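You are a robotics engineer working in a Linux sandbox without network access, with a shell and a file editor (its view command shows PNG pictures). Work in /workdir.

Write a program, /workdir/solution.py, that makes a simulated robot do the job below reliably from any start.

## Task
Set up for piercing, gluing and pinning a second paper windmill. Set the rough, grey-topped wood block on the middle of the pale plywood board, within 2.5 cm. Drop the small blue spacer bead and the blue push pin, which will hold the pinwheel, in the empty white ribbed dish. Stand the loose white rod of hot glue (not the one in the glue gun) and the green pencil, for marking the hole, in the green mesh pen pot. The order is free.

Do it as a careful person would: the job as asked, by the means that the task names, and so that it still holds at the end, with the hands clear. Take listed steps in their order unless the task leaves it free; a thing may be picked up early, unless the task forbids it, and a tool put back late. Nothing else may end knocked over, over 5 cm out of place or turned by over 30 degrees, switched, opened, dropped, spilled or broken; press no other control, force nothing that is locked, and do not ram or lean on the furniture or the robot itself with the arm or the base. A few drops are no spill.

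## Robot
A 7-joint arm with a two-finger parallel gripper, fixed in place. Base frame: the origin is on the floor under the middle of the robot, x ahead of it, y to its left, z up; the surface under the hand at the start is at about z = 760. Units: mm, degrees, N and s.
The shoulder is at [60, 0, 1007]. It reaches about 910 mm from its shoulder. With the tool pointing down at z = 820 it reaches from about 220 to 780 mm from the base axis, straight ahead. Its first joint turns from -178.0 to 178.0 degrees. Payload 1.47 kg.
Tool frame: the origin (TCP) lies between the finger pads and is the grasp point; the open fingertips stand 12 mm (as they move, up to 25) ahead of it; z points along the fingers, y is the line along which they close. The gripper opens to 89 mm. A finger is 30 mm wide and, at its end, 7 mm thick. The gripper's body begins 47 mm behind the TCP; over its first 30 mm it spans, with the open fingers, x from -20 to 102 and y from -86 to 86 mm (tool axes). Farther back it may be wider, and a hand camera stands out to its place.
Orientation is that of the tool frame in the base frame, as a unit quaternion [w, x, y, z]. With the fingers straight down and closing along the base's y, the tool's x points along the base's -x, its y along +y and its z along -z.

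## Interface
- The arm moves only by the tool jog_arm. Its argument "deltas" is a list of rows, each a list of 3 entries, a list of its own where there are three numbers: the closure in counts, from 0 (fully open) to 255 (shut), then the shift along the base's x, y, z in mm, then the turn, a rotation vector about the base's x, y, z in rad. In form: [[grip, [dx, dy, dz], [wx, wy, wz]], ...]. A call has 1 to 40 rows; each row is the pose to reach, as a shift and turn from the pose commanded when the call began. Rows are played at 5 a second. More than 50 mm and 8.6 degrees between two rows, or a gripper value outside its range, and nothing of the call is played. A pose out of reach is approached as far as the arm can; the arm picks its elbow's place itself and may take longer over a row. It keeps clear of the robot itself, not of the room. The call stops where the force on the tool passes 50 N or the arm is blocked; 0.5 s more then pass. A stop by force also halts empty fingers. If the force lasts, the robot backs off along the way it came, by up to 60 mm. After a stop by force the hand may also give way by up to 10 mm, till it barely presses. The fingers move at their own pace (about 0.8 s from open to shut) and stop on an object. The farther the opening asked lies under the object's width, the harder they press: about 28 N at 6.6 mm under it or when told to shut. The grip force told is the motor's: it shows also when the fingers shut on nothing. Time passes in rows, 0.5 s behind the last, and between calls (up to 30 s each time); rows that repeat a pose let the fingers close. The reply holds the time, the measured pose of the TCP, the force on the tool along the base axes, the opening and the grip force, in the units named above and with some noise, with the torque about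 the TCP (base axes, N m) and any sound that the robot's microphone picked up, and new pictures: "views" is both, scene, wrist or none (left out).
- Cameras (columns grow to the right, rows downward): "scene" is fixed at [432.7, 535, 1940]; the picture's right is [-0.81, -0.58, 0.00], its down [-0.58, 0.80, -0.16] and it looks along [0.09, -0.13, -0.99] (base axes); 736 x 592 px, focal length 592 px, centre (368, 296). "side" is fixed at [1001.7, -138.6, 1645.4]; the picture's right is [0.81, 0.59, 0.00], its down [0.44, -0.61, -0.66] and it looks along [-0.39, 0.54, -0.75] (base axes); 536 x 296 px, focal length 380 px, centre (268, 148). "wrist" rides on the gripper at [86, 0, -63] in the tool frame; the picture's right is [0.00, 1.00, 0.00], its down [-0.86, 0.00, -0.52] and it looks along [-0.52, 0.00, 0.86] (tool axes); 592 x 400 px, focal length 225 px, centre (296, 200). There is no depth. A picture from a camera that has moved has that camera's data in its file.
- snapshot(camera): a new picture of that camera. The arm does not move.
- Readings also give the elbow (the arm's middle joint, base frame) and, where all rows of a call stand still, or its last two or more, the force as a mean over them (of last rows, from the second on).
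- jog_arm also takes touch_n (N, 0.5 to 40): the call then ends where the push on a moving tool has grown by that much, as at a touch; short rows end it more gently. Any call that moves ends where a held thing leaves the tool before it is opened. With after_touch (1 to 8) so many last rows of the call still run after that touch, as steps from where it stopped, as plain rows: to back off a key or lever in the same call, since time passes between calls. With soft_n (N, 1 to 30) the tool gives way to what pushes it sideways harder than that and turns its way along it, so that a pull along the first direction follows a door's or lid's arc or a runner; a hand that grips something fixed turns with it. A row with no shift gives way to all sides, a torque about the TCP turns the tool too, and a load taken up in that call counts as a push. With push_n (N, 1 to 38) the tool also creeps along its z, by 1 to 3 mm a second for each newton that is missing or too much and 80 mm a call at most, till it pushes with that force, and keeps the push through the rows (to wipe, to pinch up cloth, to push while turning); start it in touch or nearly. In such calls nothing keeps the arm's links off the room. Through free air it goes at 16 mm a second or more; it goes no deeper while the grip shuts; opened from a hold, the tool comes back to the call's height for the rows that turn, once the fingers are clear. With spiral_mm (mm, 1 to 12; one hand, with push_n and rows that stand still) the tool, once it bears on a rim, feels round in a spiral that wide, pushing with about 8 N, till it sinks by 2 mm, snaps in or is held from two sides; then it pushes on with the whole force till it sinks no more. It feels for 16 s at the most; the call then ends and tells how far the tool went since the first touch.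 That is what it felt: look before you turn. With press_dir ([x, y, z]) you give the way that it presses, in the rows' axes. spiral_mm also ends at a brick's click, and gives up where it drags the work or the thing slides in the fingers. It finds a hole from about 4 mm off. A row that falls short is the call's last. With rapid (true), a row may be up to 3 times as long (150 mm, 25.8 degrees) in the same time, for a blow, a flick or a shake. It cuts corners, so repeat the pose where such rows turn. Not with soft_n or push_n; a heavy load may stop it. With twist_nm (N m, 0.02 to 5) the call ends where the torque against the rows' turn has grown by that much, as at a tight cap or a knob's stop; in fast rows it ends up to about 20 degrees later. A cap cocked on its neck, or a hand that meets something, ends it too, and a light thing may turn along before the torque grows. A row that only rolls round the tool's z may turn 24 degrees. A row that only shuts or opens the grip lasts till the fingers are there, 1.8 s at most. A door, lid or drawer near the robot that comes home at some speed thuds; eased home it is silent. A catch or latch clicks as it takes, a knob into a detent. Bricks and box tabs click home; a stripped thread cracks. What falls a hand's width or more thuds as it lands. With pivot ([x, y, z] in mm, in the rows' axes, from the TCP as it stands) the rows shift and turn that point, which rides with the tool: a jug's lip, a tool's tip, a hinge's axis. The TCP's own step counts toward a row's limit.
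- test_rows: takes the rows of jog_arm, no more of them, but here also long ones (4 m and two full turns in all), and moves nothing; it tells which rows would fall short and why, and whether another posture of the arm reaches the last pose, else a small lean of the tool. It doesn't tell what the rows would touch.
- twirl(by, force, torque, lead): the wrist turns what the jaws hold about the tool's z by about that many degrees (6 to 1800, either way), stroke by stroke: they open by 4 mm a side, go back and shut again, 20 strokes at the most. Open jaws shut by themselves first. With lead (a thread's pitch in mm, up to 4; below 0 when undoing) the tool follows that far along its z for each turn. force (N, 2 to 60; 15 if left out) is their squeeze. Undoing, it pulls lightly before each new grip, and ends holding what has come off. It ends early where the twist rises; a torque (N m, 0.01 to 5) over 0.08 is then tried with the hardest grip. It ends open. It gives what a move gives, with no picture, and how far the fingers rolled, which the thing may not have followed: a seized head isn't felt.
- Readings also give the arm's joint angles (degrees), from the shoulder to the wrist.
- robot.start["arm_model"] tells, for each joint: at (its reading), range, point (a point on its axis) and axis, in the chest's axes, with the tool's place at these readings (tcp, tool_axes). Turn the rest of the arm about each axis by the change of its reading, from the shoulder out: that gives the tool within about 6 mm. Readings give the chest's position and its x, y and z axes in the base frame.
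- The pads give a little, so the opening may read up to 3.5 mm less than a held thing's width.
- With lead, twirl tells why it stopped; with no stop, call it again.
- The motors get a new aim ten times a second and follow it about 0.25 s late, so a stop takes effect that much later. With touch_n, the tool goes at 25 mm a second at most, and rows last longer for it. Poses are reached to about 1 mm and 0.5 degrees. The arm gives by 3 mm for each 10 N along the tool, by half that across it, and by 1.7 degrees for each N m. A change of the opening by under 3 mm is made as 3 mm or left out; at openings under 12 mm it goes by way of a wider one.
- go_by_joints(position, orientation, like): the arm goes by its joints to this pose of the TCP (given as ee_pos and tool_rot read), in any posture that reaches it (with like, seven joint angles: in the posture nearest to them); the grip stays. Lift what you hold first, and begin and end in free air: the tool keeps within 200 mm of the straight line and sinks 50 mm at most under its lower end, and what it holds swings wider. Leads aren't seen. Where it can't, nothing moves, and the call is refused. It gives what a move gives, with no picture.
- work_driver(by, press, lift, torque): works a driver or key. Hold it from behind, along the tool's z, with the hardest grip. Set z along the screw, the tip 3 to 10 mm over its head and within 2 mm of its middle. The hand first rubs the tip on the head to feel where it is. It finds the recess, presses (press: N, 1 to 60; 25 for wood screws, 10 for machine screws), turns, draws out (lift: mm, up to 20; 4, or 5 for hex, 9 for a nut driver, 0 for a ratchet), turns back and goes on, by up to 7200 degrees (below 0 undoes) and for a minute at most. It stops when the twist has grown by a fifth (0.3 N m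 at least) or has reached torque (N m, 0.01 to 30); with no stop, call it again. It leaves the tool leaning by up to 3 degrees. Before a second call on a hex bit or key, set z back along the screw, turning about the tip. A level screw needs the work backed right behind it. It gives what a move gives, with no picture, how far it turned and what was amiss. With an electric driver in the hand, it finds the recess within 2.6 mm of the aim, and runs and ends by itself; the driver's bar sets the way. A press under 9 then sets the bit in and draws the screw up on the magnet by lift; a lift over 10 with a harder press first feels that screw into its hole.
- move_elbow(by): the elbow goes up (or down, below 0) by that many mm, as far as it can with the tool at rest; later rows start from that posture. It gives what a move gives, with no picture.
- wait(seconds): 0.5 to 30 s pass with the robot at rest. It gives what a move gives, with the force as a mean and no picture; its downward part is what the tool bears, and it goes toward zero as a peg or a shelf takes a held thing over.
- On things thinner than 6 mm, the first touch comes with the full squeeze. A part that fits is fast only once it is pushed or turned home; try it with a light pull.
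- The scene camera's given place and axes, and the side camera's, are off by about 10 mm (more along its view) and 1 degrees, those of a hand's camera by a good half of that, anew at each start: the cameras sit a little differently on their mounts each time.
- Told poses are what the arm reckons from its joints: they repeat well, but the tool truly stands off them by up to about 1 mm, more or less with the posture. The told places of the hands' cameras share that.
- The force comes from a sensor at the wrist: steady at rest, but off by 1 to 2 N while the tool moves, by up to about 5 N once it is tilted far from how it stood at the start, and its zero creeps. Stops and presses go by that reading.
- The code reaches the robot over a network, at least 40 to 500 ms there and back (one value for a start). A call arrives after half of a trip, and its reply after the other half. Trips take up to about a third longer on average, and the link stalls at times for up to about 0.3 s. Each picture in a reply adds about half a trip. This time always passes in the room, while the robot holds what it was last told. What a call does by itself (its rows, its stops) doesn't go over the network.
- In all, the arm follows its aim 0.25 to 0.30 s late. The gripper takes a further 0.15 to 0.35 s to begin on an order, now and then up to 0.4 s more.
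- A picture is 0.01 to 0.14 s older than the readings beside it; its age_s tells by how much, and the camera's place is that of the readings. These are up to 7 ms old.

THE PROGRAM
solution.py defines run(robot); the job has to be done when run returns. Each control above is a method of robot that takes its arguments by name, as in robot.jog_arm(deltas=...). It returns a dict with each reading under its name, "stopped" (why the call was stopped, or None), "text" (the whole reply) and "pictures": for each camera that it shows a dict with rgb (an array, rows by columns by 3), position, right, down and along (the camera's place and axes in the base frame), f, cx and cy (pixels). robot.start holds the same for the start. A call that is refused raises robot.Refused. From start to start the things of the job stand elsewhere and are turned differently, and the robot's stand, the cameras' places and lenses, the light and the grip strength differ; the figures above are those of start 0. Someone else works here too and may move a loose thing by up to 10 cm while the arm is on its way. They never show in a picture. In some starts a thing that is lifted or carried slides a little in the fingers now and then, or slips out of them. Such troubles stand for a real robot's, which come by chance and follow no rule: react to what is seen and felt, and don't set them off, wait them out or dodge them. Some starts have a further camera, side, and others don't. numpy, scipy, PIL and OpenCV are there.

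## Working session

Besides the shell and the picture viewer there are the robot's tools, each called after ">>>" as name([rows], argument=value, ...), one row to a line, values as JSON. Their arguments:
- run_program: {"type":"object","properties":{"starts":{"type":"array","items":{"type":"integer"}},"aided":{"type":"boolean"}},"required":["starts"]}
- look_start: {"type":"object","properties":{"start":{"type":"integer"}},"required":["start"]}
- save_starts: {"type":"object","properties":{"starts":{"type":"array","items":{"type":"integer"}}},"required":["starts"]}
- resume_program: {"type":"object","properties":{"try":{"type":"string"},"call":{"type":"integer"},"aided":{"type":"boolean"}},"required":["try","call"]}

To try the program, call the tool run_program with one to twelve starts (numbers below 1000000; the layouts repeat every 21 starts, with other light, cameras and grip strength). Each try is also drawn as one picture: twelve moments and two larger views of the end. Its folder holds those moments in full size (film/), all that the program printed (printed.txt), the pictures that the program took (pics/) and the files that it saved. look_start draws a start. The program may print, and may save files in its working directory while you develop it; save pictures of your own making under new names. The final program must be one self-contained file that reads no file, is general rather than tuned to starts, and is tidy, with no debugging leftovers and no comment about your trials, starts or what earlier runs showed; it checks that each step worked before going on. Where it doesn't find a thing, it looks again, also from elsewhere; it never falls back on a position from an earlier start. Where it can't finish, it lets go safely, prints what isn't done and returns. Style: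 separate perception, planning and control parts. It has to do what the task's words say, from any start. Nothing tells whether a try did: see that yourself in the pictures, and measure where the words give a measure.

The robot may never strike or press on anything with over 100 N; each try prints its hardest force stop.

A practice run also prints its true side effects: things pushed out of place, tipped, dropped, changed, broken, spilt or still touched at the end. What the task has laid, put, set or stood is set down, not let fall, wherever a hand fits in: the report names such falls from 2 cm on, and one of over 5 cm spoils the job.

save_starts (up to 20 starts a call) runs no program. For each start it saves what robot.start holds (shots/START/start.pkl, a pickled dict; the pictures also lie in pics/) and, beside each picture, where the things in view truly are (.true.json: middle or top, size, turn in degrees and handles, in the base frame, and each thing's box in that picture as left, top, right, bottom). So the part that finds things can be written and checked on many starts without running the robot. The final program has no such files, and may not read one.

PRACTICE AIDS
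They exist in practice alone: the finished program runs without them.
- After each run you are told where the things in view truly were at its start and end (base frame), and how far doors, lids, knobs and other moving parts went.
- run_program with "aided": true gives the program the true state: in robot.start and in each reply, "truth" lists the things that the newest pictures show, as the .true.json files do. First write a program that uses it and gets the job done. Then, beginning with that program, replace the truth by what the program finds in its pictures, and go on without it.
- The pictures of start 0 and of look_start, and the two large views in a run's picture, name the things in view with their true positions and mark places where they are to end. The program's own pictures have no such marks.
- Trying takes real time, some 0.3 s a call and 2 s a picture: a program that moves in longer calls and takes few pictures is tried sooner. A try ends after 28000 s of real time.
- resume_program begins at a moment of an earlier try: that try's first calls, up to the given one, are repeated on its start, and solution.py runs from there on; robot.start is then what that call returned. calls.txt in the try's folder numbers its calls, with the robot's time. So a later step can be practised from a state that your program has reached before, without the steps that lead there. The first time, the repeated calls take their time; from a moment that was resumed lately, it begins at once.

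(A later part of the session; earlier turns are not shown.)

```bash
cd /workdir; cat src/c_plan.py
```

```text
# ======================================================================================
# Planning
# ======================================================================================

class Arm:
    """Kinematics of the arm, for many postures at once."""

    LEVER = 300.0  # mm that count as much as one radian
    ELBOW_MIN = np.radians(31.0)  # the elbow is straight at about 23 degrees
    STIFFNESS = (20.0, 10.0, 80.0, 10.0, 80.0, 10.0, 40.0)  # mm of miss that each joint's radian is worth

    def __init__(self, start):
        model, chest = start["arm_model"], np.array(start["chest position"])
        self.zero = np.radians(model["at"])
        self.points = np.array(model["point"]) + chest
        self.axes = np.array(model["axis"]) / np.linalg.norm(model["axis"], axis=1)[:, None]
        self.tcp = np.array(model["tcp"]) + chest
        self.tool = Rotation.from_matrix(np.array(model["tool_axes"]).T).as_matrix()
        self.shoulder = self.points[0]
        self.low, self.high = (np.radians(model["range"]) + np.radians([8, -8])).T
        self.low[3] = self.ELBOW_MIN

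    def bearing(self, xy):
        return np.arctan2(xy[1] - self.shoulder[1], xy[0] - self.shoulder[0])

    def forward(self, q):
        """Tool places and axes, and the joints' places and axes, for the rows of q."""
        R, t = np.tile(np.eye(3), (len(q), 1, 1)), np.zeros((len(q), 3))
        places, axes = [], []
        for point, axis, angle in zip(self.points, self.axes, (q - self.zero).T):
            places.append(R @ point + t)
            axes.append(R @ axis)
            R = R @ Rotation.from_rotvec(np.outer(angle, axis)).as_matrix()
            t = places[-1] - R @ point
        return R @ self.tcp + t, R @ self.tool, np.stack(places, 1), np.stack(axes, 1)

    def linearise(self, p, R, q):
        """By how much the postures miss the poses, and what each joint does about it."""
        at, turned, places, axes = self.forward(q)
        miss = np.hstack([p - at, self.LEVER * Rotation.from_matrix(R @ turned.transpose(0, 2, 1)).as_rotvec()])
        return miss, np.concatenate([np.cross(axes, at[:, None] - places), self.LEVER * axes], 2)

    def inverse(self, p, R, q, rounds=45):
        """Postures near q, with the elbow up, for the poses; and which of them get there."""
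        for _ in range(rounds):
            miss, J = self.linearise(p, R, q)
            back = J @ np.linalg.inv(J.transpose(0, 2, 1) @ J + 60.0 * np.eye(6))
            pull = -0.15 * q * np.eye(7)[2]
            step = pull + np.einsum("nij,nj->ni", back, miss - np.einsum("nij,ni->nj", J, pull))
            step *= np.minimum(1.0, 0.3 / (np.abs(step).max(1, keepdims=True) + 1e-9))
            q = np.clip(q + step, self.low, self.high)
        return q, np.linalg.norm(miss, axis=1) < 1.0

    def deflect(self, seeds, p):
        """The postures bent toward other tool places, with little turn of the tool and no wrist flip."""
        q, R, stiffness = seeds, self.forward(seeds)[1], np.diag(self.STIFFNESS) ** 2
        for _ in range(20):
            miss, J = self.linearise(p, R, q)
            pull = J @ miss[..., None] + ((seeds - q) @ stiffness)[..., None]
            step = np.linalg.solve(J @ J.transpose(0, 2, 1) + stiffness, pull)[..., 0]
            q = np.clip(q + np.clip(step, -0.2, 0.2), self.low, self.high)
        return q

    def strain(self, q):
        """A cost that grows near the joints' ends and in awkward postures."""
        room = np.degrees(np.minimum(q - self.low, self.high - q))
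        angle = np.degrees(q)
        return ((np.clip(1 - room / 25, 0, 1) ** 2).sum(1) * 2 + np.abs(angle[:, 2]) / 60
                + np.clip(10 - angle[:, 5], 0, None) / 60 + np.abs(angle[:, 4]) / 300
                + np.abs(angle[:, 6]) / 500)

    def solve(self, poses):
        """Gives each pose its easiest posture; returns the strains, infinite if out of reach."""
        p, R = np.array([x.p for x in poses]), np.array([x.R for x in poses])
        least = np.full(len(poses), np.inf)
        for roll in (0.0, -1.2, 1.2):
            q = np.tile([0.0, 0.4, 0.0, 1.6, roll, 0.9, 0.0], (len(poses), 1))
            q[:, 0] = self.bearing((p - 200 * R[:, :, 2]).T)
            off = self.forward(q)[1].transpose(0, 2, 1) @ R
            q[:, 6] = np.arctan2(off[:, 1, 0] - off[:, 0, 1], off[:, 0, 0] + off[:, 1, 1])
            q, reached = self.inverse(p, R, np.clip(q, self.low, self.high))
            strain = np.where(reached, self.strain(q), np.inf)
            for k in np.flatnonzero(strain < least):
                least[k], poses[k].q = strain[k], q[k]
        return least

    def follow(self, poses, seeds):
        """As solve, but in postures that the seeds lead to without a swing of the wrist."""
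        q, reached = self.inverse(np.array([x.p for x in poses]), np.array([x.R for x in poses]), seeds, 25)
        for pose, angles in zip(poses, q):
            pose.q = angles
        return np.where(reached & (np.abs(q - seeds)[:, 4] < 1.3), self.strain(q), np.inf)


BODY = np.vstack([box_points(*box, 12.0) for box in (
    ((-20, 20), (-52, 52), (-77, -47)),
    ((-38, 38), (-54, 54), (-150, -77)),
    ((68, 103), (-18, 18), (-92, -46)),  # the camera
    ((38, 75), (-6, 6), (-125, -85)),  # its bracket
    ((-82, -30), (-23, 23), (-125, -68)))])  # the box opposite
WRIST_RADIUS = 56.0


@lru_cache(maxsize=32)
def hand_points(gap):
    boxes = finger_boxes(gap)
    return np.vstack([BODY] + [box_points(*box, 4.5 if box[2][1] > -5 else 9.0) for box in boxes])


def outside_distance(*excess):
    """Signed distance from a shape, given by how far a point exceeds each of its bounds."""
    excess = np.array(excess)
    return np.linalg.norm(np.maximum(excess, 0), axis=0) + np.minimum(excess.max(0), 0)


def segment_distance(points, a, b):
    along = np.clip((points - a) @ (b - a) / ((b - a) @ (b - a)), 0, 1)
    return np.linalg.norm(points - a - along[..., None] * (b - a), axis=-1)


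def thing_distance(thing, points):
    length, width, _ = SIZE[thing.name]
    offset, above = points[:, :2] - thing.xy, points[:, 2] - thing.top
    if thing.name in HOLLOW:
        inner, floor = HOLLOW[thing.name]
        radius = np.hypot(*offset.T)
        wall = outside_distance(np.maximum(radius - width / 2, inner - radius), above)
        return np.minimum(wall, outside_distance(radius - width / 2, points[:, 2] - thing.base - floor))
    along, across = np.abs(offset @ turn_about_z(thing.yaw)[:2, :2]).T
    return outside_distance(along - length / 2, across - width / 2, above)


class Room:
    """What the hand has to stay clear of: all but the thing that it handles."""

    FAR = 60.0

    def __init__(self, world, handled=None):
        self.things = [thing for name, thing in world.things.items() if name != handled]
        self.standing = [ends for name, ends in world.standing.items() if name != handled]
        self.table = world.table

    def distance(self, points):
        least = np.minimum(self.table.distance(points), self.FAR + WRIST_RADIUS)
        middle = points[:, :2].mean(0)
        spread = np.linalg.norm(points[:, :2] - middle, axis=1).max()
        for thing in self.things:
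            if np.linalg.norm(thing.xy - middle) < spread + SIZE[thing.name][0] / 2 + self.FAR:
                least = np.minimum(least, thing_distance(thing, points))
        for foot, head in self.standing:
            least = np.minimum(least, segment_distance(points, foot, head) - 4.0)
        return least

    def clearance(self, poses, shape):
        """The least room between a shape (tool frame) at the poses and anything on the table."""
        points = np.vstack([pose.to_base(shape) for pose in poses])
        ceiling = max([TABLE_Z + 60] + [t.top for t in self.things] + [h[2] for _, h in self.standing])
        points = points[points[:, 2] < ceiling + self.FAR]
        return min(self.distance(points).min(), self.FAR) if len(points) else self.FAR

    def wrist_clearance(self, arm, q):
        """The same for the arm's last links, which also have to miss the table."""
        p, R, places, _ = arm.forward(np.array(q))
        balls = np.vstack([places[:, 5], places[:, 6], p - 190 * R[:, :, 2],
                           0.75 * places[:, 5] + 0.25 * places[:, 3]])
        return np.minimum(self.distance(balls), balls[:, 2] - TABLE_Z).min() - WRIST_RADIUS


def crowding(clearance, wanted):
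    """A cost that is nil from the wanted clearance on, and prohibitive at none."""
    return np.inf if clearance < 1.0 else 8.0 * max(0.0, 1 - clearance / wanted) ** 2


@dataclass
class Move:
    """A straight way in from a hover pose to the pose where the fingers shut or open."""
    pose: Pose
    hover: Pose
    gap: float
    cost: float
    tilt: float = 0.0
    load: np.ndarray = field(default_factory=lambda: np.zeros((0, 3)))  # the thing, in tool axes
    roll: int = 0  # as for a thing, but about the tool's x

    def following(self, before, after):
        """The same move, for a thing that has shifted and turned a little."""
        turn = turn_about_z(wrap(after.yaw - before.yaw, np.pi) if after.name in ("block", *STICKS) else 0.0)
        pose, hover = (Pose(turn @ (x.p - before.middle) + after.middle, turn @ x.R, x.q)
                       for x in (self.pose, self.hover))
        return replace(self, pose=pose, hover=hover)

    def part_way(self, share):
        return self.pose.shifted((self.hover.p - self.pose.p) * share)

    def sweep(self):
        return [self.part_way(share) for share in (0, 0.1, 0.25, 0.5, 0.75, 1)]


def by_cost(moves):
    """The possible ones among the moves, cheapest first."""
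    return sorted((move for move in moves if move.cost < np.inf), key=lambda move: move.cost)


def table_grasp(thing, point, azimuth, tilt, pad_x, gap, cost):
    """The fingertips' lowest corner level with the thing's foot, their edge at pad_x over the point."""
    R = tool_axes(azimuth, tilt)
    p = np.append(point, 0.0) - R @ [pad_x, 0.0, tip_reach(gap)]
    p[2] = thing.base + PAD_HALF_WIDTH * abs(np.sin(tilt)) + tip_reach(gap) * np.cos(tilt)
    back = UP - R[:, 2]
    hover = Pose(p + 95.0 * back / np.linalg.norm(back), R)
    return Move(Pose(p, R), hover, gap, cost, tilt)


def trinket_grasps(thing):
    """Across the pin's head; any way round on the bead. Upright wherever the arm allows."""
    manners = ((0, 0, 0), (0, -7, 0.8), (0, 7, 0.8), (10, -7, 1), (20, -9, 2), (32, -11, 3.5),
               (0, -12, 5), (0, 12, 5))  # tilt, place on the pads, cost
    for turn, (tilt, pad_x, cost), gap in product(np.radians(range(0, 360, 15)), manners, (30.0, 21.0)):
        cost += 6 * abs(np.sin(turn)) * ramp(thing.slender, 1.3, 1.6) + (30 - gap) / 9
        move = table_grasp(thing, thing.xy, thing.yaw + turn, np.radians(tilt), pad_x, gap, cost)
        move.load = move.pose.to_tool([thing.middle])
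        yield move


def stick_grasps(thing):
    """Best near the upper end to be, with the fingers leaning toward the foot to be.

    Fingers that come askew turn the stick their way as they close."""
    spots = {"rod": ((90, 0), (84, 0.5), (77, 1.5), (60, 4), (35, 5), (12, 5)),  # way from the foot, cost
             "pencil": ((122, 0), (135, 0.4), (150, 1.2), (110, 1), (95, 2.5), (55, 5), (22, 5))}
    manners = ((26.0, 0), (18.0, 0), (36.0, 28), (36.0, -28), (46.0, 48), (46.0, -48))  # opening, skew
    half = SIZE[thing.name][0] / 2
    for flip, tilt, (from_foot, cost), (gap, skew) in product(
            (0, np.pi), (30, 22, 38, 14, 45, 0), spots[thing.name], manners):
        point = thing.xy + heading(thing.yaw + flip)[:2] * (half - from_foot)
        azimuth = thing.yaw + flip + np.radians(skew)
        cost += abs(tilt - 30) / 10 + abs(26 - gap) / 8 + (skew / 12) ** 2
        move = table_grasp(thing, point, azimuth, np.radians(tilt), -PAD_HALF_WIDTH if tilt else 0.0, gap, cost)
        spine = np.outer(np.linspace(from_foot, from_foot - 2 * half, 30), heading(azimuth))
        move.load = move.pose.to_tool(np.append(point, thing.middle[2]) + spine)
        yield move


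def block_grasps(thing):
    """Across its width, near its middle; leaning or askew only where nothing else reaches.

    A block that has to be rolled is taken higher up, so that the hand will miss the table."""
    length, width, height = SIZE["block"]
    faces = box_points((-length / 2, length / 2), (-width / 2, width / 2), (-height / 2, height / 2), 12)
    manners = ((76.0, 0, 0), (60.0, 0, 0), (80.0, 14, 0), (80.0, -14, 0), (88.0, 0, 24), (88.0, 0, -24),
               *product([88.0], (12, -12), (16, -16)))  # opening, lean to the side, skew
    for flip, tilt, shift, (gap, lean, skew) in product(
            (0, np.pi), (0, 10, 20, 30, 38, -10), (0, -15, 15, -30), manners):
        azimuth = thing.yaw + flip + np.radians(skew)
        upright = tool_axes(azimuth, np.radians(tilt))
        R = Rotation.from_rotvec(heading(azimuth) * np.radians(lean)).as_matrix() @ upright
        grip = heading(azimuth) * shift + UP * (26.0 if thing.roll else 14.0) - upright[:, 2] * 6.0
        p = thing.middle + grip + (heading(thing.yaw + flip) - heading(azimuth)) * shift
        back = UP - R[:, 2]
        cost = abs(tilt) / 10 + abs(shift) / 12 + abs(76 - gap) / 14 + abs(lean) / 2 + abs(skew) / 2.5
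        yield Move(Pose(p, R), Pose(p + 105.0 * back / np.linalg.norm(back), R), gap, cost, np.radians(tilt),
                   (faces @ turn_about_z(azimuth).T - grip) @ upright, -thing.roll if flip else thing.roll)


def grasps(thing):
    if thing.name in TRINKETS:
        return list(trinket_grasps(thing))
    return list(stick_grasps(thing) if thing.name in STICKS else block_grasps(thing))


def dish_releases(dish, grasp, world):
    """The fingertips a little over the dish's floor, beside what already lies there."""
    floor = dish.base + HOLLOW["dish"][1]
    for turn, tilt, height, aside in product(range(0, 360, 20), (0, 10, 20, 30), (9, 16, 25), (9, -9, 0)):
        R = tool_axes(np.radians(turn), np.radians(tilt))
        tips = np.append(dish.xy, floor + height) + heading(np.radians(turn)) * aside
        p = tips - R @ [grasp.load[0, 0], 0, tip_reach(12.0)]
        apart = min([np.linalg.norm(tips[:2] - spot.xy) for spot in world.in_dish], default=9.0 + abs(aside))
        swing = np.linalg.norm(turn_between(grasp.pose.R, R))
        cost = tilt / 12 + (height - 9) / 8 + 0.5 * swing + max(18.0 - apart, 0) / 5
        yield Move(Pose(p, R), Pose(p + UP * (52.0 - height), R), 18.0, cost, np.radians(tilt), grasp.load)


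def board_releases(board, grasp, world):
    """The block level on the board's middle, and along it where the arm allows."""
    for turn in range(0, 360, 15):
        R = tool_axes(board.yaw + np.radians(turn), grasp.tilt)
        block = grasp.load @ R.T
        p = np.append(board.xy, board.top) - np.append(block[:, :2].mean(0), block[:, 2].min())
        swing = np.linalg.norm(turn_between(grasp.pose.R, R))
        cost = 0.8 * abs(np.sin(np.radians(turn))) + 0.1 * swing
        yield Move(Pose(p, R), Pose(p + UP * 35.0, R), 68.0, cost, grasp.tilt, grasp.load)


def pot_releases(pot, grasp, world):
    """The stick's foot on the pot's floor, its head leaning to the wall beyond the fingers.

    A short stick stays put when it is steep. A long one would slide to the far wall, so it is
    set there at once, and so that it crosses and passes the stick that already stands there."""
    inner, floor = HOLLOW["pot"]
    foot, head = grasp.load[0], grasp.load[-1]
    slant = np.arctan2((foot - head)[2], (foot - head)[0])
    depth = SIZE["pot"][2] - floor
    long = np.linalg.norm(head - foot) > 1.3 * depth
    backs, heights = ((-26, -18, -9), (0,)) if long else ((-9, 0, -20), (0, 7, 14))  # of the foot
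    sides = (0, -7, 7, -12, 12) if world.standing else (0,)
    for turn, back, out, side, height in product(range(0, 360, 20), backs, (25, 20, 13), sides, heights):
        way = heading(np.radians(turn))
        tilt = np.pi / 2 - slant - np.arctan2(out - back, depth)
        R = tool_axes(np.radians(turn) + np.pi, -tilt)
        p = np.append(pot.xy, pot.base + floor + height) + way * back + np.cross(UP, way) * side - R @ foot
        if np.hypot(max(out, -back), side) > inner - 8 or p[2] < pot.top - 10:
            continue
        cost = (25 - out) / 10 + abs(back - backs[0]) / 10 + abs(side) / 15 + height / 4 + np.degrees(tilt) / 40
        passing = Pose(p, R).to_base(grasp.load)[:, None] + np.outer(np.arange(0, depth, 6), UP)
        for low, high in world.standing.values():
            cost += max(0.0, 13.0 - segment_distance(passing, low, high).min()) / 2
            cost += 2.0 * ramp(abs(wrap(np.radians(turn) - np.arctan2(*(high - low)[1::-1]), np.pi)), 0.7, 0.2)
        yield Move(Pose(p, R), Pose(p + UP * (SIZE["pot"][2] + 28.0 - height), R), 15.0, cost, tilt, grasp.load)


def table_releases(grasp, world):
    """Back on the table, where the thing has room all round and is easy to take again.

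    A block that has to be rolled is set on an edge, so far over that it settles on its next face."""
    room, R, height = Room(world), grasp.pose.R, grasp.pose.p[2]
    if grasp.roll:
        azimuth = np.arctan2(R[1, 0], R[0, 0])
        R = Rotation.from_rotvec(heading(azimuth) * grasp.roll).as_matrix() @ tool_axes(azimuth, grasp.tilt)
        height = TABLE_Z - (grasp.load @ R.T)[:, 2].min()
    for turn, way, distance in product(np.radians(range(-180, 180, 30)), np.radians(range(0, 360, 45)), (10, 70, 130)):
        pose = Pose(np.append(grasp.pose.p[:2] + heading(way)[:2] * distance, height), turn_about_z(turn) @ R)
        if world.table.margin(pose.to_base(grasp.load)).min() > (40.0 if grasp.roll else 20.0):
            cost = distance / 100 + 0.6 * abs(turn) + crowding(room.clearance([pose], grasp.load), Room.FAR)
            cost += 3 * ramp(np.linalg.norm(pose.p[:2] - world.shoulder[:2]), 600, 750)
            yield Move(pose, pose.shifted(UP * 35.0), grasp.gap, cost, grasp.tilt, grasp.load)


RELEASES = {"dish": dish_releases, "board": board_releases, "pot": pot_releases}


class Planner:
    """Picks among the moves, and finds the ways between them."""

    REGRASP = 25.0  # the cost of having to lay a thing down and take it anew
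    RISES = (0.0, 25.0, 55.0, 100.0, 160.0, 240.0)  # how far a route may run over its ends

    def __init__(self, arm, world):
        self.arm, self.world = arm, world

    def reachable(self, moves):
        """Those of the moves that the arm can make, with its strain in their costs."""
        strain = self.arm.solve([m.pose for m in moves])
        moves = by_cost(replace(m, cost=m.cost + s) for m, s in zip(moves, strain))
        strain = self.arm.follow([m.hover for m in moves], np.array([m.pose.q for m in moves])) if moves else []
        return by_cost(replace(m, cost=m.cost + s / 2) for m, s in zip(moves, strain))

    def tightness(self, move, room, wanted, carried):
        """The cost of how near a move comes to other things."""
        sweep = move.sweep()
        cost = crowding(room.clearance(sweep, hand_points(move.gap)), wanted)
        cost += crowding(room.wrist_clearance(self.arm, [move.pose.q, move.hover.q]), 25.0)
        if cost < np.inf and carried:
            cost += crowding(room.clearance([pose.shifted(UP * 12.0) for pose in sweep], move.load) + 2.0, 12.0) / 2
        elif cost < np.inf:
            cost += crowding(room.clearance([move.pose.shifted(UP * 12.0)], move.load) + 2.0, 5.0)
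        return cost

    def ranked(self, moves, room, wanted, carried=False):
        """Yields the moves that the arm reaches and that stay clear, cheapest first."""
        clear, reached, untried = [], [], by_cost(moves)
        while clear or reached or untried:
            cheapest = min((queue for queue in (clear, reached, untried) if queue), key=lambda queue: queue[0].cost)
            if cheapest is untried:
                reached, untried = by_cost(reached + self.reachable(untried[:200])), untried[200:]
            elif cheapest is reached:
                move = reached.pop(0)
                cost = move.cost + self.tightness(move, room, wanted, carried)
                clear = by_cost(clear + [replace(move, cost=cost)])
            else:
                yield clear.pop(0)

    @staticmethod
    def bias(moves, near, avoid):
        """Favours the moves that are like the one near, and shuns those like the ones to avoid."""
        for move in moves:
            if near:
                move.cost += 1.5 * np.linalg.norm(turn_between(near.pose.R, move.pose.R))
            move.cost += 2.0 * sum(np.linalg.norm(turn_between(m.pose.R, move.pose.R)) < 0.5 for m in avoid)
        return moves

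    def release(self, name, grasp, near=None, avoid=()):
        """The best way to let go of a held thing at its goal, or None."""
        goal = self.world.things[GOAL[name]]
        moves = self.bias(list(RELEASES[goal.name](goal, grasp, self.world)), near, avoid)
        return next(self.ranked(moves, Room(self.world, name), 7.0, carried=True), None)

    def lay_down(self, grasp):
        """The best way to be rid of a held thing short of its goal."""
        move = next(self.ranked(table_releases(grasp, self.world), Room(self.world), 12.0), None)
        if move is None:
            raise Trouble("no free place on the table")
        return move

    def grasp(self, name, near=None, avoid=()):
        """The best grasp, counting how well the thing can be delivered from it; or None."""
        moves = self.bias(grasps(self.world.things[name]), near, avoid)
        best, releases = None, {}
        for move in self.ranked(moves, Room(self.world, name), 12.0):
            easiest = min((release.cost for release in releases.values() if release), default=1.0)
            if best and move.cost + easiest - 1.0 > best.cost:
                break
            hold = 0 if name in TRINKETS else (round(move.tilt, 2), *np.round(move.load.mean(0) / 4))
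            if hold not in releases:
                releases[hold] = self.release(name, move)
            cost = move.cost + (releases[hold].cost if releases[hold] else self.REGRASP)
            if not best or cost < best.cost:
                best = replace(move, cost=cost)
        return best

    def poses_at(self, q):
        return [Pose(p, R, angles) for p, R, angles in zip(*self.arm.forward(q)[:2], q)]

    def arch(self, start, goal, rises):
        """Poses a short hop apart, from that far over the start to that far over the goal."""
        hops = int(np.ceil(max(np.abs(goal.q - start.q).max() / 0.75, np.linalg.norm(goal.p - start.p) / 220.0, 1)))
        shares = np.linspace(0, 1, hops + 1)[0 if rises[0] else 1:None if rises[1] else -1]
        if not len(shares):
            return []
        seeds, places = start.q + np.outer(shares, goal.q - start.q), start.p + np.outer(shares, goal.p - start.p)
        places[:, 2] += np.interp(shares, (0, 1), rises)
        for _ in range(12):
            q = self.arm.deflect(seeds, places)
            stretched = np.flatnonzero(q[:, 3] <= self.arm.low[3])
            if not len(stretched):
                break
            for k in stretched:
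                places[k] -= 18.0 * heading(self.arm.bearing(places[k]))
        return self.poses_at(q)

    def route(self, start, goal, gap, load=(), avoid=()):
        """The poses to pass on the way, as low as the things on the table allow and none near those to avoid."""
        room = Room(self.world)
        shape = np.vstack([hand_points(gap), np.reshape(load, (-1, 3))])
        ends = [(pose, room.clearance([pose], shape) - 4.0) for pose in self.poses_at(np.array([start.q, goal.q]))]
        floor = min(TABLE_Z + 40.0, *(end.to_base(shape)[:, 2].min() - 12.0 for end, _ in ends))

        def clear(pose, margin):
            """Less than the margin will do only near an end that has less itself."""
            wanted = min(margin, *(spare + 0.3 * np.linalg.norm((pose.p - end.p)[:2]) for end, spare in ends))
            return pose.to_base(shape)[:, 2].min() > floor and room.clearance([pose], shape) > wanted

        margins = (40.0, 18.0, 8.0, 2.0) if len(load) > 1 else (18.0, 8.0, 2.0)  # a long load may sag
        for margin, rises in product(margins, sorted(product(self.RISES, repeat=2), key=sum)):
            vias = self.arch(start, goal, rises)
            turns = np.array([pose.q for pose in (start, *vias, goal)])
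            if (np.abs(np.diff(turns, axis=0)).max() > 1.2
                    or any(np.linalg.norm(via.p - other.p) < 35.0 for via in vias for other in avoid)):
                continue
            q = np.vstack([np.linspace(a, b, 9) for a, b in zip(turns, turns[1:])])
            if all(clear(pose, margin) for pose in self.poses_at(q)) and room.wrist_clearance(self.arm, q) > 0:
                return vias
        raise Trouble("no clear way there")

    def outlook(self, xy, height):
        """A pose from which the camera looks down on a point from about that height."""
        bearing = self.arm.bearing(xy)
        poses, costs = [], []
        for turn, pitch, nearer in product((0, -0.5, 0.5, -1.2, 1.2), (0, 0.2, -0.2, -0.4), (0, 50, 110)):
            R = tool_axes(bearing + turn, CAMERA_PITCH + pitch)
            camera = np.append(xy, TABLE_Z + height) - heading(bearing) * nearer
            poses.append(Pose(camera - R @ CAMERA_PLACE, R))
            costs.append(abs(turn) + 3 * abs(pitch) + nearer / 40)
        costs = np.array(costs) + self.arm.solve(poses)
        room, shape = Room(self.world), hand_points(FULL_GAP)
        for k in np.argsort(costs):
            if costs[k] < np.inf and room.clearance([poses[k]], shape) > 20:
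                return poses[k]
        raise Trouble("no place to look from")
```

```bash
cd /workdir; cat src/d_control.py src/e_job.py
```

```text
# ======================================================================================
# Control
# ======================================================================================

class Hand:
    """Moves the tool and keeps track of what it was told and what it feels."""

    def __init__(self, robot):
        self.robot = robot
        self.reading = robot.start
        self.aim = self.pose
        self.closure = 0
        self.holding = None  # the opening at which the fingers closed on a thing

    @property
    def pose(self):
        w, x, y, z = self.reading["tool_rot"]
        return Pose(np.array(self.reading["ee_pos"], float), Rotation.from_quat([x, y, z, w]).as_matrix(),
                    np.radians(self.reading["joint angles"]))

    @property
    def gap(self):
        return self.reading["finger_gap"]

    def note(self, reading, goal):
        """Takes a reply in; tells whether the tool got to its goal."""
        self.reading = reading
        pose = self.pose
        arrived = (not reading["stopped"] and np.linalg.norm(pose.p - goal.p) < 3.0
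                   and np.linalg.norm(turn_between(pose.R, goal.R)) < 0.03)
        self.aim = goal if arrived else pose
        return arrived

    def check_load(self):
        """Trouble if the fingers have closed on where the held thing was."""
        if self.holding is None:
            return
        if self.reading["stopped"]:
            self.note(self.robot.wait(seconds=0.5), self.aim)
        if self.gap < 0.4 * self.holding:
            self.holding = None
            raise Trouble("it slipped out of the fingers")

    def jog(self, goal, step, **options):
        """A straight move in rows of that length; tells whether it got there."""
        shift, turn = goal.p - self.aim.p, turn_between(self.aim.R, goal.R)
        if np.linalg.norm(shift) < 0.2 and np.linalg.norm(turn) < 0.002:
            return True
        count = int(np.clip(np.ceil(max(np.linalg.norm(shift) / step, np.linalg.norm(turn) / 0.12)), 1, 40))
        rows = [[self.closure, (shift * s).tolist(), (turn * s).tolist()]
                for s in np.arange(1, count + 1) / count]
        try:
            arrived = self.note(self.robot.jog_arm(deltas=rows, **options), goal)
        except self.robot.Refused:
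            return False
        self.check_load()
        return arrived

    def line(self, goal, step=25.0):
        """A straight move through free air."""
        if not self.jog(goal, step) and np.linalg.norm(self.pose.p - goal.p) > 6.0:
            raise Trouble("the arm did not get there")

    def feel(self, goal, step, force=3.0):
        """Moves toward the goal until something is touched; tells whether it was."""
        self.jog(goal, step, touch_n=force)
        return np.linalg.norm(self.aim.p - goal.p) > 0.3

    def advance(self, goal):
        """A careful move near things, where nothing should be touched."""
        if self.feel(goal, 5.0, 4.0) and np.linalg.norm(self.pose.p - goal.p) > 3.0:
            raise Trouble("the hand met something")

    def retreat(self, back, up):
        """Draws the fingers out along themselves, then rises."""
        self.jog(self.aim.shifted(-self.aim.R[:, 2] * back), 10.0)
        self.jog(self.aim.shifted(UP * up), 25.0)

    def hop(self, goal):
        """A short move by the joints, which also sets the arm's posture; tells whether the robot took it."""
        x, y, z, w = Rotation.from_matrix(goal.R).as_quat()
        try:
            reading = self.robot.go_by_joints(position=goal.p.tolist(), orientation=[w, x, y, z],
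                                              like=np.degrees(goal.q).tolist())
        except self.robot.Refused:
            return False
        arrived = self.note(reading, goal)
        self.check_load()
        if not arrived and np.linalg.norm(self.pose.p - goal.p) > 8.0:
            raise Trouble("the arm was stopped on its way")
        return True

    def set_gap(self, gap):
        closure = int(round(255 * (1 - np.clip(gap / FULL_GAP, 0, 1))))
        self.holding = None
        if closure != self.closure:
            self.closure = closure
            self.note(self.robot.jog_arm(deltas=[[closure, [0, 0, 0], [0, 0, 0]]] * 2), self.aim)

    def grip(self, least, most):
        """Shuts the fingers on something of a width in that range."""
        self.set_gap(0.0)
        if not least < self.gap < most:
            raise Trouble(f"the fingers missed it and closed to {self.gap:.0f} mm")
        self.holding = self.gap

    def picture(self):
        return self.robot.snapshot(camera="wrist")["pictures"]["wrist"]


# ======================================================================================
# The job
# ======================================================================================

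class Job:
    """Leads through the steps, and through their repeats where one fails."""

    ATTEMPTS = 8  # for each thing
    SHIFT = 7.0  # a plan is only corrected if its target is found this near, else made anew
    SWEEPS = ((450.0, 470.0), (620.0, 380.0), (400.0, 330.0))  # the camera's distance and height
    LOOK_HEIGHT = {"dish": 230.0, "board": 300.0, "pot": 330.0}

    def __init__(self, robot):
        self.hand, self.arm = Hand(robot), Arm(robot.start)
        self.world = World(self.arm.shoulder, Table([View(robot.start["pictures"]["scene"])]))
        self.planner = Planner(self.arm, self.world)
        self.sector = self.world.sector()
        self.mount = None  # the hand camera's error
        self.stale = True  # whether things may lie elsewhere than the world has them
        self.grasp = None  # the move by which the held thing was taken
        self.attempts = dict.fromkeys(GOAL, 0)

    # ---- looking ----

    def look(self, load=()):
        view = View(self.hand.picture(), self.hand.pose, self.hand.gap)
        if self.mount is not None:
            view.remount(self.mount)
            view.hide_hand(load)
        return view

    def travel(self, goal, load=()):
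        """Goes on by another route where the robot refuses a hop, and straight where it refuses the last."""
        refused = []
        for _ in range(8):
            vias = self.planner.route(self.hand.pose, goal, self.hand.gap, load, refused)
            stuck = next((via for via in vias if not self.hand.hop(via)), None)
            if stuck is None:
                if not self.hand.hop(goal):
                    self.hand.line(goal)
                return
            refused.append(stuck)
        raise Trouble("the robot refuses every way there")

    def sweep(self, distance, height):
        """Pictures from above along the table, starting at the nearer end."""
        first, last = self.sector
        count = max(3, round((last - first) / 0.55))
        bearings = first + (last - first) * (np.arange(count) + 0.5) / count
        if wrap(self.arm.bearing(self.hand.pose.p) - bearings.mean()) > 0:
            bearings = bearings[::-1]
        views = []
        for bearing in bearings:
            self.travel(self.planner.outlook(self.arm.shoulder[:2] + heading(bearing)[:2] * distance, height))
            views.append(self.look())
        return views

    def calibrate(self, views):
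        """Finds the camera's error from pictures of the open fingers and one of the shut."""
        self.hand.set_gap(0.0)
        shut = self.look()
        self.hand.set_gap(FULL_GAP)
        self.mount = mount_error(views + [shut])
        for view in views:
            view.hide_hand()

    def survey(self, wanted):
        """Looks the table over, from more places until the wanted things are found."""
        self.hand.set_gap(FULL_GAP)
        views = []
        for distance, height in self.SWEEPS:
            views += self.sweep(distance, height)
            if self.mount is None:
                self.calibrate(views)
            self.world.survey(views)
            self.stale = False
            if all(name in self.world.things for name in wanted):
                return

    def inspect(self, goal):
        """Looks at a goal from above and updates what is done there."""
        self.travel(self.planner.outlook(self.world.find(goal).xy, self.LOOK_HEIGHT[goal]))
        self.hand.set_gap(FULL_GAP)
        self.world.inspect(self.look(), goal)

    # ---- steps ----

    def hover(self, plan, target, load=()):
        """Goes to the start of a move, and plans anew until its target is seen where expected."""
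        move = None
        for _ in range(3):
            before, move = self.world.find(target), plan(move)
            if move is None:
                raise Trouble(f"no way to get at the {target}")
            if not len(load):
                self.hand.set_gap(move.gap)
            self.travel(move.hover, load)
            view = self.look(load)
            if len(load) and (target == "board" or not self.world.in_view(view, target)):
                return move  # the load is felt into place, and seen there afterwards
            after = self.world.refresh(view, target)
            if np.linalg.norm(after.xy - before.xy) < self.SHIFT:
                return move.following(before, after)
        raise Trouble(f"the {target} does not keep its place")

    def close_in(self, name, move):
        """Brings the fingers to just over a thing, and aims them again from there."""
        share = 0.38 if name == "block" else 0.17
        self.hand.line(move.hover, 10.0)
        self.hand.advance(move.part_way(share))
        before, after = self.world.find(name), self.world.refresh(self.look(), name)
        if np.linalg.norm(after.xy - before.xy) > self.SHIFT:
            raise Trouble(f"the {name} has moved")
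        move = move.following(before, after)
        self.hand.advance(move.part_way(share))
        return move

    def pick(self, name, failed):
        """Takes a thing up; flat ones with the fingertips just off the table."""
        hand = self.hand
        move = self.close_in(name, self.hover(lambda near: self.planner.grasp(name, near, failed), name))
        failed.append(move)
        if name == "block":
            hand.advance(move.pose)
        else:
            hand.advance(move.pose.shifted(UP * 4.0))
            touched = hand.feel(move.pose.shifted(-UP * 2.0), 1.0)
            hand.line(Pose(hand.aim.p + UP * 0.4, move.pose.R) if touched else move.pose)
        hand.grip(*GRIP[name])
        failed.pop()
        self.grasp = replace(move, pose=Pose(hand.aim.p, hand.aim.R, hand.pose.q))
        del self.world.things[name]
        hand.line(hand.aim.shifted(UP * (42.0 if name == "block" else 25.0)), 8.0)

    def lower(self, name, move):
        """Feels the held thing down into its place; tells whether it got there."""
        hand = self.hand
        hand.line(move.hover, 10.0)
        if name in TRINKETS:
            return not hand.feel(move.pose, 5.0, 3.0)
        early, late = (16.0, 5.0) if name == "block" else (14.0, 8.0)
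        if hand.feel(move.pose.shifted(UP * early), 5.0, 3.0):
            return False
        touched = hand.feel(move.pose.shifted(-UP * late), 1.0, 2.0)
        if name == "block" and not touched:
            raise Trouble("the board is not under the block")
        return True

    def place(self, name):
        """Lets the held thing go at its goal; comes from another side where it meets something."""
        hand, grasp, failed = self.hand, self.grasp, []
        for _ in range(3):
            move = self.hover(lambda near: self.planner.release(name, grasp, near, failed), GOAL[name], grasp.load)
            if self.lower(name, move):
                break
            hand.line(move.hover, 10.0)
            failed.append(move)
        else:
            raise Trouble(f"something is in the way of the {name}")
        hand.set_gap(max(move.gap, hand.gap + 7.0))
        self.world.expect(name, hand.pose.to_base(grasp.load), hand.pose.R[:, 0])
        hand.retreat(45.0, 70.0 if name == "pencil" else 30.0)

    def lay_down(self):
        """Sets the held thing on the table near where it was taken from."""
        hand, move = self.hand, self.planner.lay_down(self.grasp)
        hand.line(hand.aim.shifted(UP * 20.0), 10.0)
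        self.travel(move.hover, move.load)
        if not hand.feel(move.pose.shifted(UP * 8.0), 4.0):
            hand.feel(move.pose.shifted(-UP * 12.0), 1.0)
        if self.grasp.roll:
            self.world.roll_axis = self.grasp.roll * move.pose.R[:, 0]

    def let_go(self):
        """Frees the hand and brings it clear, whatever state a step has left it in."""
        hand = self.hand
        try:
            if hand.holding:
                self.lay_down()
        except Trouble:
            if hand.holding:
                hand.holding = None
                hand.feel(hand.aim.shifted(UP * (TABLE_Z - hand.aim.p[2])), 8.0)
        if hand.closure == 255:
            hand.set_gap(max(hand.gap, 8.0) + 10.0)
        hand.retreat(45.0, max(0.0, TABLE_Z + 170.0 - hand.pose.p[2]))
        self.stale = True

    def attempt(self, name, failed):
        """One go at bringing a thing to its goal."""
        goal, world = GOAL[name], self.world
        if self.stale or name not in world.things or goal not in world.things:
            self.survey([goal] if name in world.standing else [name, goal])
        if name not in world.things or (name == "block" and world.things[name].base > TABLE_Z):
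            self.inspect(goal)
            if name in world.done:
                return
        self.pick(name, failed)
        if self.grasp.roll:
            raise Trouble("its grey side is not up, so it is rolled over")
        self.place(name)
        self.inspect(goal)
        if name not in world.done:
            raise Trouble(f"it is not seen at its place ({goal})")

    def settle(self, name):
        """Tries again where a step fails, as long as attempts are left."""
        failed = []
        while name not in self.world.done and self.attempts[name] < self.ATTEMPTS:
            self.attempts[name] += 1
            try:
                self.attempt(name, failed)
            except Trouble as trouble:
                print(f"{name}: {trouble}")
                self.let_go()

    def review(self):
        """Checks that what was done still holds."""
        for goal in self.LOOK_HEIGHT:
            try:
                if any(GOAL[name] == goal for name in self.world.done):
                    self.inspect(goal)
            except Trouble as trouble:
                print(f"{goal}: {trouble}")
                self.let_go()

    def run(self):
        """Returns the things that are not at their goals."""
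        while True:
            for name in GOAL:
                self.settle(name)
            self.review()
            left = [name for name in GOAL if name not in self.world.done]
            if all(self.attempts[name] >= self.ATTEMPTS for name in left):
                return left
            self.stale = True


def run(robot):
    left = Job(robot).run()
    for name in left:
        print(f"Not done: the {name} was not seen at its place ({GOAL[name]}).")
    if not left:
        print("Done: block on the board, bead and pin in the dish, rod and pencil in the pot.")
```

```bash
cd /workdir; grep -n "def outline" src/b_see.py; sed -n 195,315p src/b_see.py
```

```text
170:def outline(name):
    """For each guess (x, y, yaw) and outline point: the colour inside less that outside."""
    points, normals, depth, facing_z = OUTLINE[thing.name]
    turn = np.exp(1j * guesses[:, 2:])
    at = (points[:, 0] + 1j * points[:, 1]) * turn + guesses[:, :1] + 1j * guesses[:, 1:2]
    out = (normals[:, 0] + 1j * normals[:, 1]) * turn
    facing = ((complex(*view.camera.p[:2]) - at) * out.conj()).real > 0
    z = thing.base + np.where(facing, facing_z, points[:, 2])
    if thing.name == "dish":
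        at = at - out * facing * DISH_TAPER
    inside, outside = (view.sample(layer, np.stack([w.real, w.imag, z], -1))
                       for w in (at - out * np.minimum(reach, depth), at + out * reach))
    return inside - outside


def fit_outline(view, layer, thing, least_seen=0.4):
    """Settles a thing's outline on the picture; the score is NaN where too little of it shows."""
    best = np.append(thing.xy, thing.yaw)
    pixel = np.linalg.norm(view.camera.p - thing.middle) / view.f
    lever = SIZE[thing.name][0] / 2
    for step, count in ((3.0, 4), (1.2, 2), (0.5, 2), (0.2, 2)):
        offsets = np.arange(-count, count + 1) * step
        moves = grid(offsets, offsets, [0.0] if thing.name in HOLLOW else offsets)
        guesses = best + moves / (1, 1, lever)
        contrast = sum(edge_contrast(view, layer, thing, guesses, max(step, pixel) * k) for k in (0.8, 1.8)) / 2
        best = guesses[np.argmax(mean_seen(contrast) - 1e-4 * np.linalg.norm(moves, axis=1))]
    contrast = edge_contrast(view, layer, thing, best[None], 1.5 + 1.5 * pixel)[0]
    seen = np.mean(~np.isnan(contrast))
    score = float(mean_seen(contrast))
    if thing.name in STICKS:
        ends = 0.2 + mean_seen(contrast[32:]) if np.isfinite(contrast[32:]).any() else 1.0
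        score = min(score, *mean_seen(contrast[:32].reshape(2, 16)), ends)
    return replace(thing, xy=best[:2], yaw=best[2], score=score if seen >= least_seen else np.nan, seen=seen)


def proposals(view, layer, name, allowed, count=4):
    """The places where a thing's flat shape matches the picture best."""
    length, width, height = SIZE[name]
    length, cell = PAINTED.get(name, length), 2.5 if name in STICKS else 4.0
    xs, ys = (np.arange(-600, 600, cell) + c for c in view.camera.p[:2])
    plan = view.from_above(layer, xs, ys, TABLE_Z + (4.0 if name == "pot" or name in STICKS else height))
    in_picture = ndimage.binary_fill_holes(~np.isnan(plan))
    open_to = allowed(grid(xs, ys)).reshape(plan.shape) & in_picture
    if not open_to.any():
        return []
    pad = int((np.hypot(length, width) / 2 + 10) / cell)
    rows, columns = (slice(max(k.min() - pad, 0), k.max() + pad) for k in np.nonzero(open_to))
    xs, ys, plan, open_to = xs[rows], ys[columns], np.nan_to_num(plan[rows, columns]), open_to[rows, columns]
    span = np.arange(-pad, pad + 1) * cell
    yaws = [0.0] if name in HOLLOW else np.radians(np.arange(0, 180, 4 if name in STICKS else 10))
    replies = []
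    for yaw in yaws:
        u, v = np.abs(grid(span, span) @ turn_about_z(yaw)[:2, :2]).T
        edge = np.hypot(u, v) - width / 2 if name in HOLLOW else np.maximum(u - length / 2, v - width / 2)
        body, rim = edge < 0, (edge > 1) & (edge < 9)
        kernel = (body / body.sum() - rim / rim.sum()).reshape(len(span), -1)
        replies.append(cv2.filter2D(plan, -1, kernel.astype(np.float32), borderType=cv2.BORDER_CONSTANT))
    reply = np.where(open_to, np.max(replies, 0), 0)
    peaks = np.argwhere((reply == ndimage.maximum_filter(reply, int(50 / cell))) & (reply > 0.12))
    return [Thing(name, np.array([xs[i], ys[j]]), yaws[np.argmax([r[i, j] for r in replies])])
            for i, j in sorted(peaks, key=lambda ij: -reply[tuple(ij)])[:count]]


def locate(views, name, colour, allowed, behind, last=None):
    """The outline that matches best over all the views, or None; its last place is tried too."""
    layers = [view.layer(colour, behind) for view in views]
    fits = [fit_outline(view, layer, guess) for view, layer in zip(views, layers)
            for guess in proposals(view, layer, name, allowed) + ([replace(last, base=TABLE_Z)] if last else [])]
    rivals = []
    for fit in sorted((f for f in fits if f.score > 0.2), key=lambda f: -f.score * f.seen):
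        if len(rivals) < 4 and all(np.linalg.norm(fit.xy - other.xy) > 20.0 for other in rivals):
            rivals.append(fit)
    rivals = [agree(views, layers, rival) for rival in rivals]
    best = max(rivals, key=lambda thing: thing.score, default=None)
    return best if best and best.score > SURE[name] else None


def agree(views, layers, thing):
    """The thing as the nearest good view has it, scored by all the views that show it."""
    fits = [(fit_outline(view, layer, thing), view) for view, layer in zip(views, layers)]
    fits = [(fit, np.linalg.norm(view.camera.p - fit.middle)) for fit, view in fits if np.isfinite(fit.score)]
    if not fits:
        return replace(thing, score=0.0)
    weights = np.array([fit.seen ** 2 for fit, _ in fits])
    best, _ = max(fits, key=lambda pair: pair[0].score * pair[0].seen ** 2 / pair[1])
    return replace(best, score=weights @ [fit.score for fit, _ in fits] / max(weights.sum(), 0.55))


def top_tint(views, block):
    """How brown the block's upper face is, in the view that has it largest; NaN if none shows it."""
    face = block.to_base(grid(np.linspace(-50, 50, 21), np.linspace(-12, 12, 7), [SIZE["block"][2]]))
    for view in sorted(views, key=lambda view: np.linalg.norm(view.camera.p - block.middle)):
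        tints = view.sample(view.layer("brown"), face)
        if np.isfinite(tints).mean() > 0.4:
            return float(np.nanmedian(tints))
    return np.nan


def blue_spots(view, z, behind=()):
    """Small blue blobs, as things lying at that level with their area in mm^2."""
    blue = view.layer("blue", behind)
    labels, _ = ndimage.label(np.nan_to_num(blue) > 0.06)
    cut = set(labels[ndimage.binary_dilation(np.isnan(blue), iterations=1, border_value=1)])
    spots = []
    for label, (rows, columns) in ndimage.value_indices(labels, ignore_value=0).items():
        weight = blue[rows, columns]
        if label in cut or len(rows) < 3 or weight.max() < 0.13:
            continue
        pixels = np.column_stack([columns, rows])
        xy = view.on_plane(pixels, z + 4.0)[:, :2]
        middle = np.average(xy, axis=0, weights=weight)
        steps = view.on_plane(pixels.mean(0) + [[0, 0], [1, 0], [0, 1]], z + 4.0)[:, :2]
        area = len(rows) * abs(np.linalg.det(steps[1:] - steps[0]))
        spread, axes = np.linalg.eigh(np.cov(xy.T, aweights=weight) + 0.5 * np.eye(2))
        if 20 < area < 450:
            spots.append(Thing("bead", middle, np.arctan2(axes[1, 1], axes[0, 1]), z, float(weight.max()),
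                               slender=np.sqrt(spread[1] / spread[0]), area=area))
    return spots


def lies_free(view, spot):
    """Whether a spot is ringed by cloth or board, unlike a blue part of something larger."""
```

```bash
cd /workdir; cat dev/faults.py; cat dev/build.sh; cat dev/brief.sh; cat dev/faces3.py; ls runs | tail -20; ls dev
```

```text
import os,re
m=re.search(r'start(\d+)',os.getcwd()); N=int(m.group(1)) if m else -1
dbg0=lambda *a: dbg('FAULT',*a)
PLAN={ # what goes wrong once, by start
 30:{'rod':('beside',42),'block':('shift',70)},
 31:{'rod':('beside',40),'pin':('drop',0.5),'pencil':('drop',0.7),'block':('drop',0.7)},
 32:{'rod':('drop',0.7),'pencil':('beside',40),'bead':('drop',0.9),'block':('shift',32)},
 33:{'rod':('beside',40),'pencil':('shift',35),'block':('drop',0.9),'pin':('drop',0.9)},
 34:{'rod':('drop',0.5),'pencil':('drop',0.5),'block':('shift',55)},
 35:{'rod':('drop',0.75),'pencil':('drop',0.9),'bead':('shift',100)},
}.get(N,{})
rng=np.random.default_rng(N+5)
old_place=Job.place
def place(self,name):
    kind,v=PLAN.pop(name,(None,0)); w=self.world; h=self.hand; g=self.grasp
    if kind: dbg0(name,kind,v)
    if kind=='shift':
        t=w.things[GOAL[name]]
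        for _ in range(300):
            n=replace(t,xy=t.xy+heading(rng.uniform(0,7))[:2]*v)
            P=hull_points(n)
            if w.table.margin(P).min()>5 and np.linalg.norm(n.xy-[60,0])<700 and all(thing_distance(o,P).min()>10 for q,o in w.things.items() if q!=n.name): break
        w.things[n.name]=n
    if kind=='drop':
        mv=self.planner.release(name,g); path=[h.pose]+self.planner.route(h.pose,mv.hover,h.gap,g.load)
        d=np.cumsum([0]+[np.linalg.norm((b.p-a.p)[:2])+1e-3 for a,b in zip(path,path[1:])]); want=v*d[-1]
        for k in range(1,len(path)):
            if d[k]<=want+1e-6: h.hop(path[k]); continue
            q=path[k-1].q+(path[k].q-path[k-1].q)*(want-d[k-1])/(d[k]-d[k-1]); p,R,_,_=self.arm.forward(q[None]); h.hop(Pose(p[0],R[0],q)); break
        h.set_gap(h.gap+14); self.hand.robot.wait(seconds=1.0); h.set_gap(0); raise Trouble('(fault) dropped')
    if kind=='beside':
        pot=w.things['pot']; ms=[]
        for a in range(0,360,15):
            for turn in range(0,360,20):
                R=turn_about_z(np.radians(turn))@g.pose.R; P=g.load@R.T; c=pot.xy+heading(np.radians(a))[:2]*(v+30)
                p=np.append(c-P[:,:2].mean(0),g.pose.p[2]); pose=Pose(p,R); dd=thing_distance(pot,pose.to_base(g.load)).min()
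                if 6<dd<v-22 and w.table.margin(pose.to_base(g.load)).min()>20: ms.append(Move(pose,pose.shifted(UP*120),g.gap,rng.uniform(0,3),g.tilt,g.load))
        mv=next(self.planner.ranked(ms,Room(w),3.0)); self.travel(mv.hover,g.load); h.feel(mv.pose.shifted(UP*1),5.0); h.set_gap(16); h.retreat(40,60)
        raise Trouble('(fault) laid beside the pot')
    old_place(self,name)
Job.place=place
#!/bin/sh
cd /workdir; python3 - "$1" <<'PY'
import sys
parts=[open('src/'+f).read().strip('\n') for f in ('a_head.py','b_see.py','c_plan.py','d_control.py','e_job.py')]
s='\n\n\n'.join(parts)+'\n'
if sys.argv[1]=='debug': s+=open('dev/debug_tail.py').read()
if sys.argv[1]=='faults': s+=open('dev/debug_tail.py').read().replace("_FAULTS = ''",'_FAULTS = '+repr(open('dev/faults.py').read()))
open('solution.py','w').write(s); compile(s,'s','exec')
PY
#!/bin/sh
# one line per try: troubles, weakest scores, rod lean
for d in /workdir/runs/$1_start*; do python3 - $d <<'P'
import sys,re
t=open(sys.argv[1]+'/dbg.txt').read()
low={}
for l in t.splitlines():
    if 'survey' in l or 'refresh' in l:
        for n,s in re.findall(r'(\w+):(\d\.\d\d)/',l):
            k=n+('S' if 'survey' in l else ''); low[k]=min(low.get(k,9),float(s))
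lim=dict(potS=.5,dishS=.7,blockS=.6,boardS=.7,rodS=.8,pencilS=.65,beadS=.18,pinS=.18,pot=.4,dish=.55,block=.5,board=.7,rod=.75,pencil=.6,bead=.2,pin=.2)
rods=re.findall(r"\('rod', \S+ \S+ \S+, \d+, (\d+)\)",t)
print(sys.argv[1].split('/')[-1],'rod',rods[:1]+rods[-1:],{k:v for k,v in low.items() if v<lim[k]},'surveys',t.count('survey#'),'lowF',t.count('lowered False'),
  [re.sub(r'\s+',' ',l[7:])[:75] for l in t.splitlines() if 'MOVED' in l and ' rod ' not in l or ('STOP' in l and 'changed by' not in l)],'maxcost',max(map(float,re.findall(r'cost (\d+\.\d)',t))))
P
done
# best false block with the true one masked out
import sys; sys.path.insert(0,'dev')
from lib import *
from multiprocessing import Pool
SURE['block']=0.2
def job(f):
    L=pickle.load(open(f,'rb')); G=[e for e in L[:5] if 'sweep' in e['tag']]
    views=[mkview(e,L[-1]['mount']) for e in G]; w=World(np.array([60,0,1007.]),Table(views))
    T={n:t for e in G for n,t in truths(e).items()}; s=f[5:-8]
    for c in ('grey','wood'):
        b=locate(views,'block',c,w.in_reach,[T[n] for n in HOLLOW]); s+=f" {c} true {b.score:.2f}/{np.linalg.norm(b.xy-T['block'].xy):.0f}"; ref=top_tint(views,b)
        b=locate(views,'block',c,lambda p:w.in_reach(p)&(np.linalg.norm(p[:,:2]-T['block'].xy,axis=1)>90),[T[n] for n in (*HOLLOW,'block')])
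        s+=' false -' if b is None else f" false {b.score:.2f} {b.xy.round()} {top_tint(views,b)-ref:+.2f}"
    return s
for l in Pool(2).imap(job,sorted(glob.glob(sys.argv[1]))): print(l)
015_start58
015_start59
016_start50
017_start50
018_start50
019_start50
019_start60
019_start61
019_start62
019_start63
019_start64
019_start65
019_start66
019_start67
019_start68
019_start70
019_start71
020_start65
021_start65
022_start65
aided_job.py
brief.sh
build.sh
cal.pkl
cam.py
case1.py
case10.py
case11.py
case2.py
case3.py
case4.py
case5.py
case6.py
case7.py
case8.py
case9.py
colstat.py
debug_tail.py
drop.py
evaldet.py
evalworld.py
faces.py
faces2.py
faces3.py
faults.py
faults_plan.txt
fing.py
fing2.py
hard.txt
kin.py
lib.py
mont.py
perturb.py
probe_tail.py
r50.pkl
routes.py
showlog.py
summ.py
truecal.py
```

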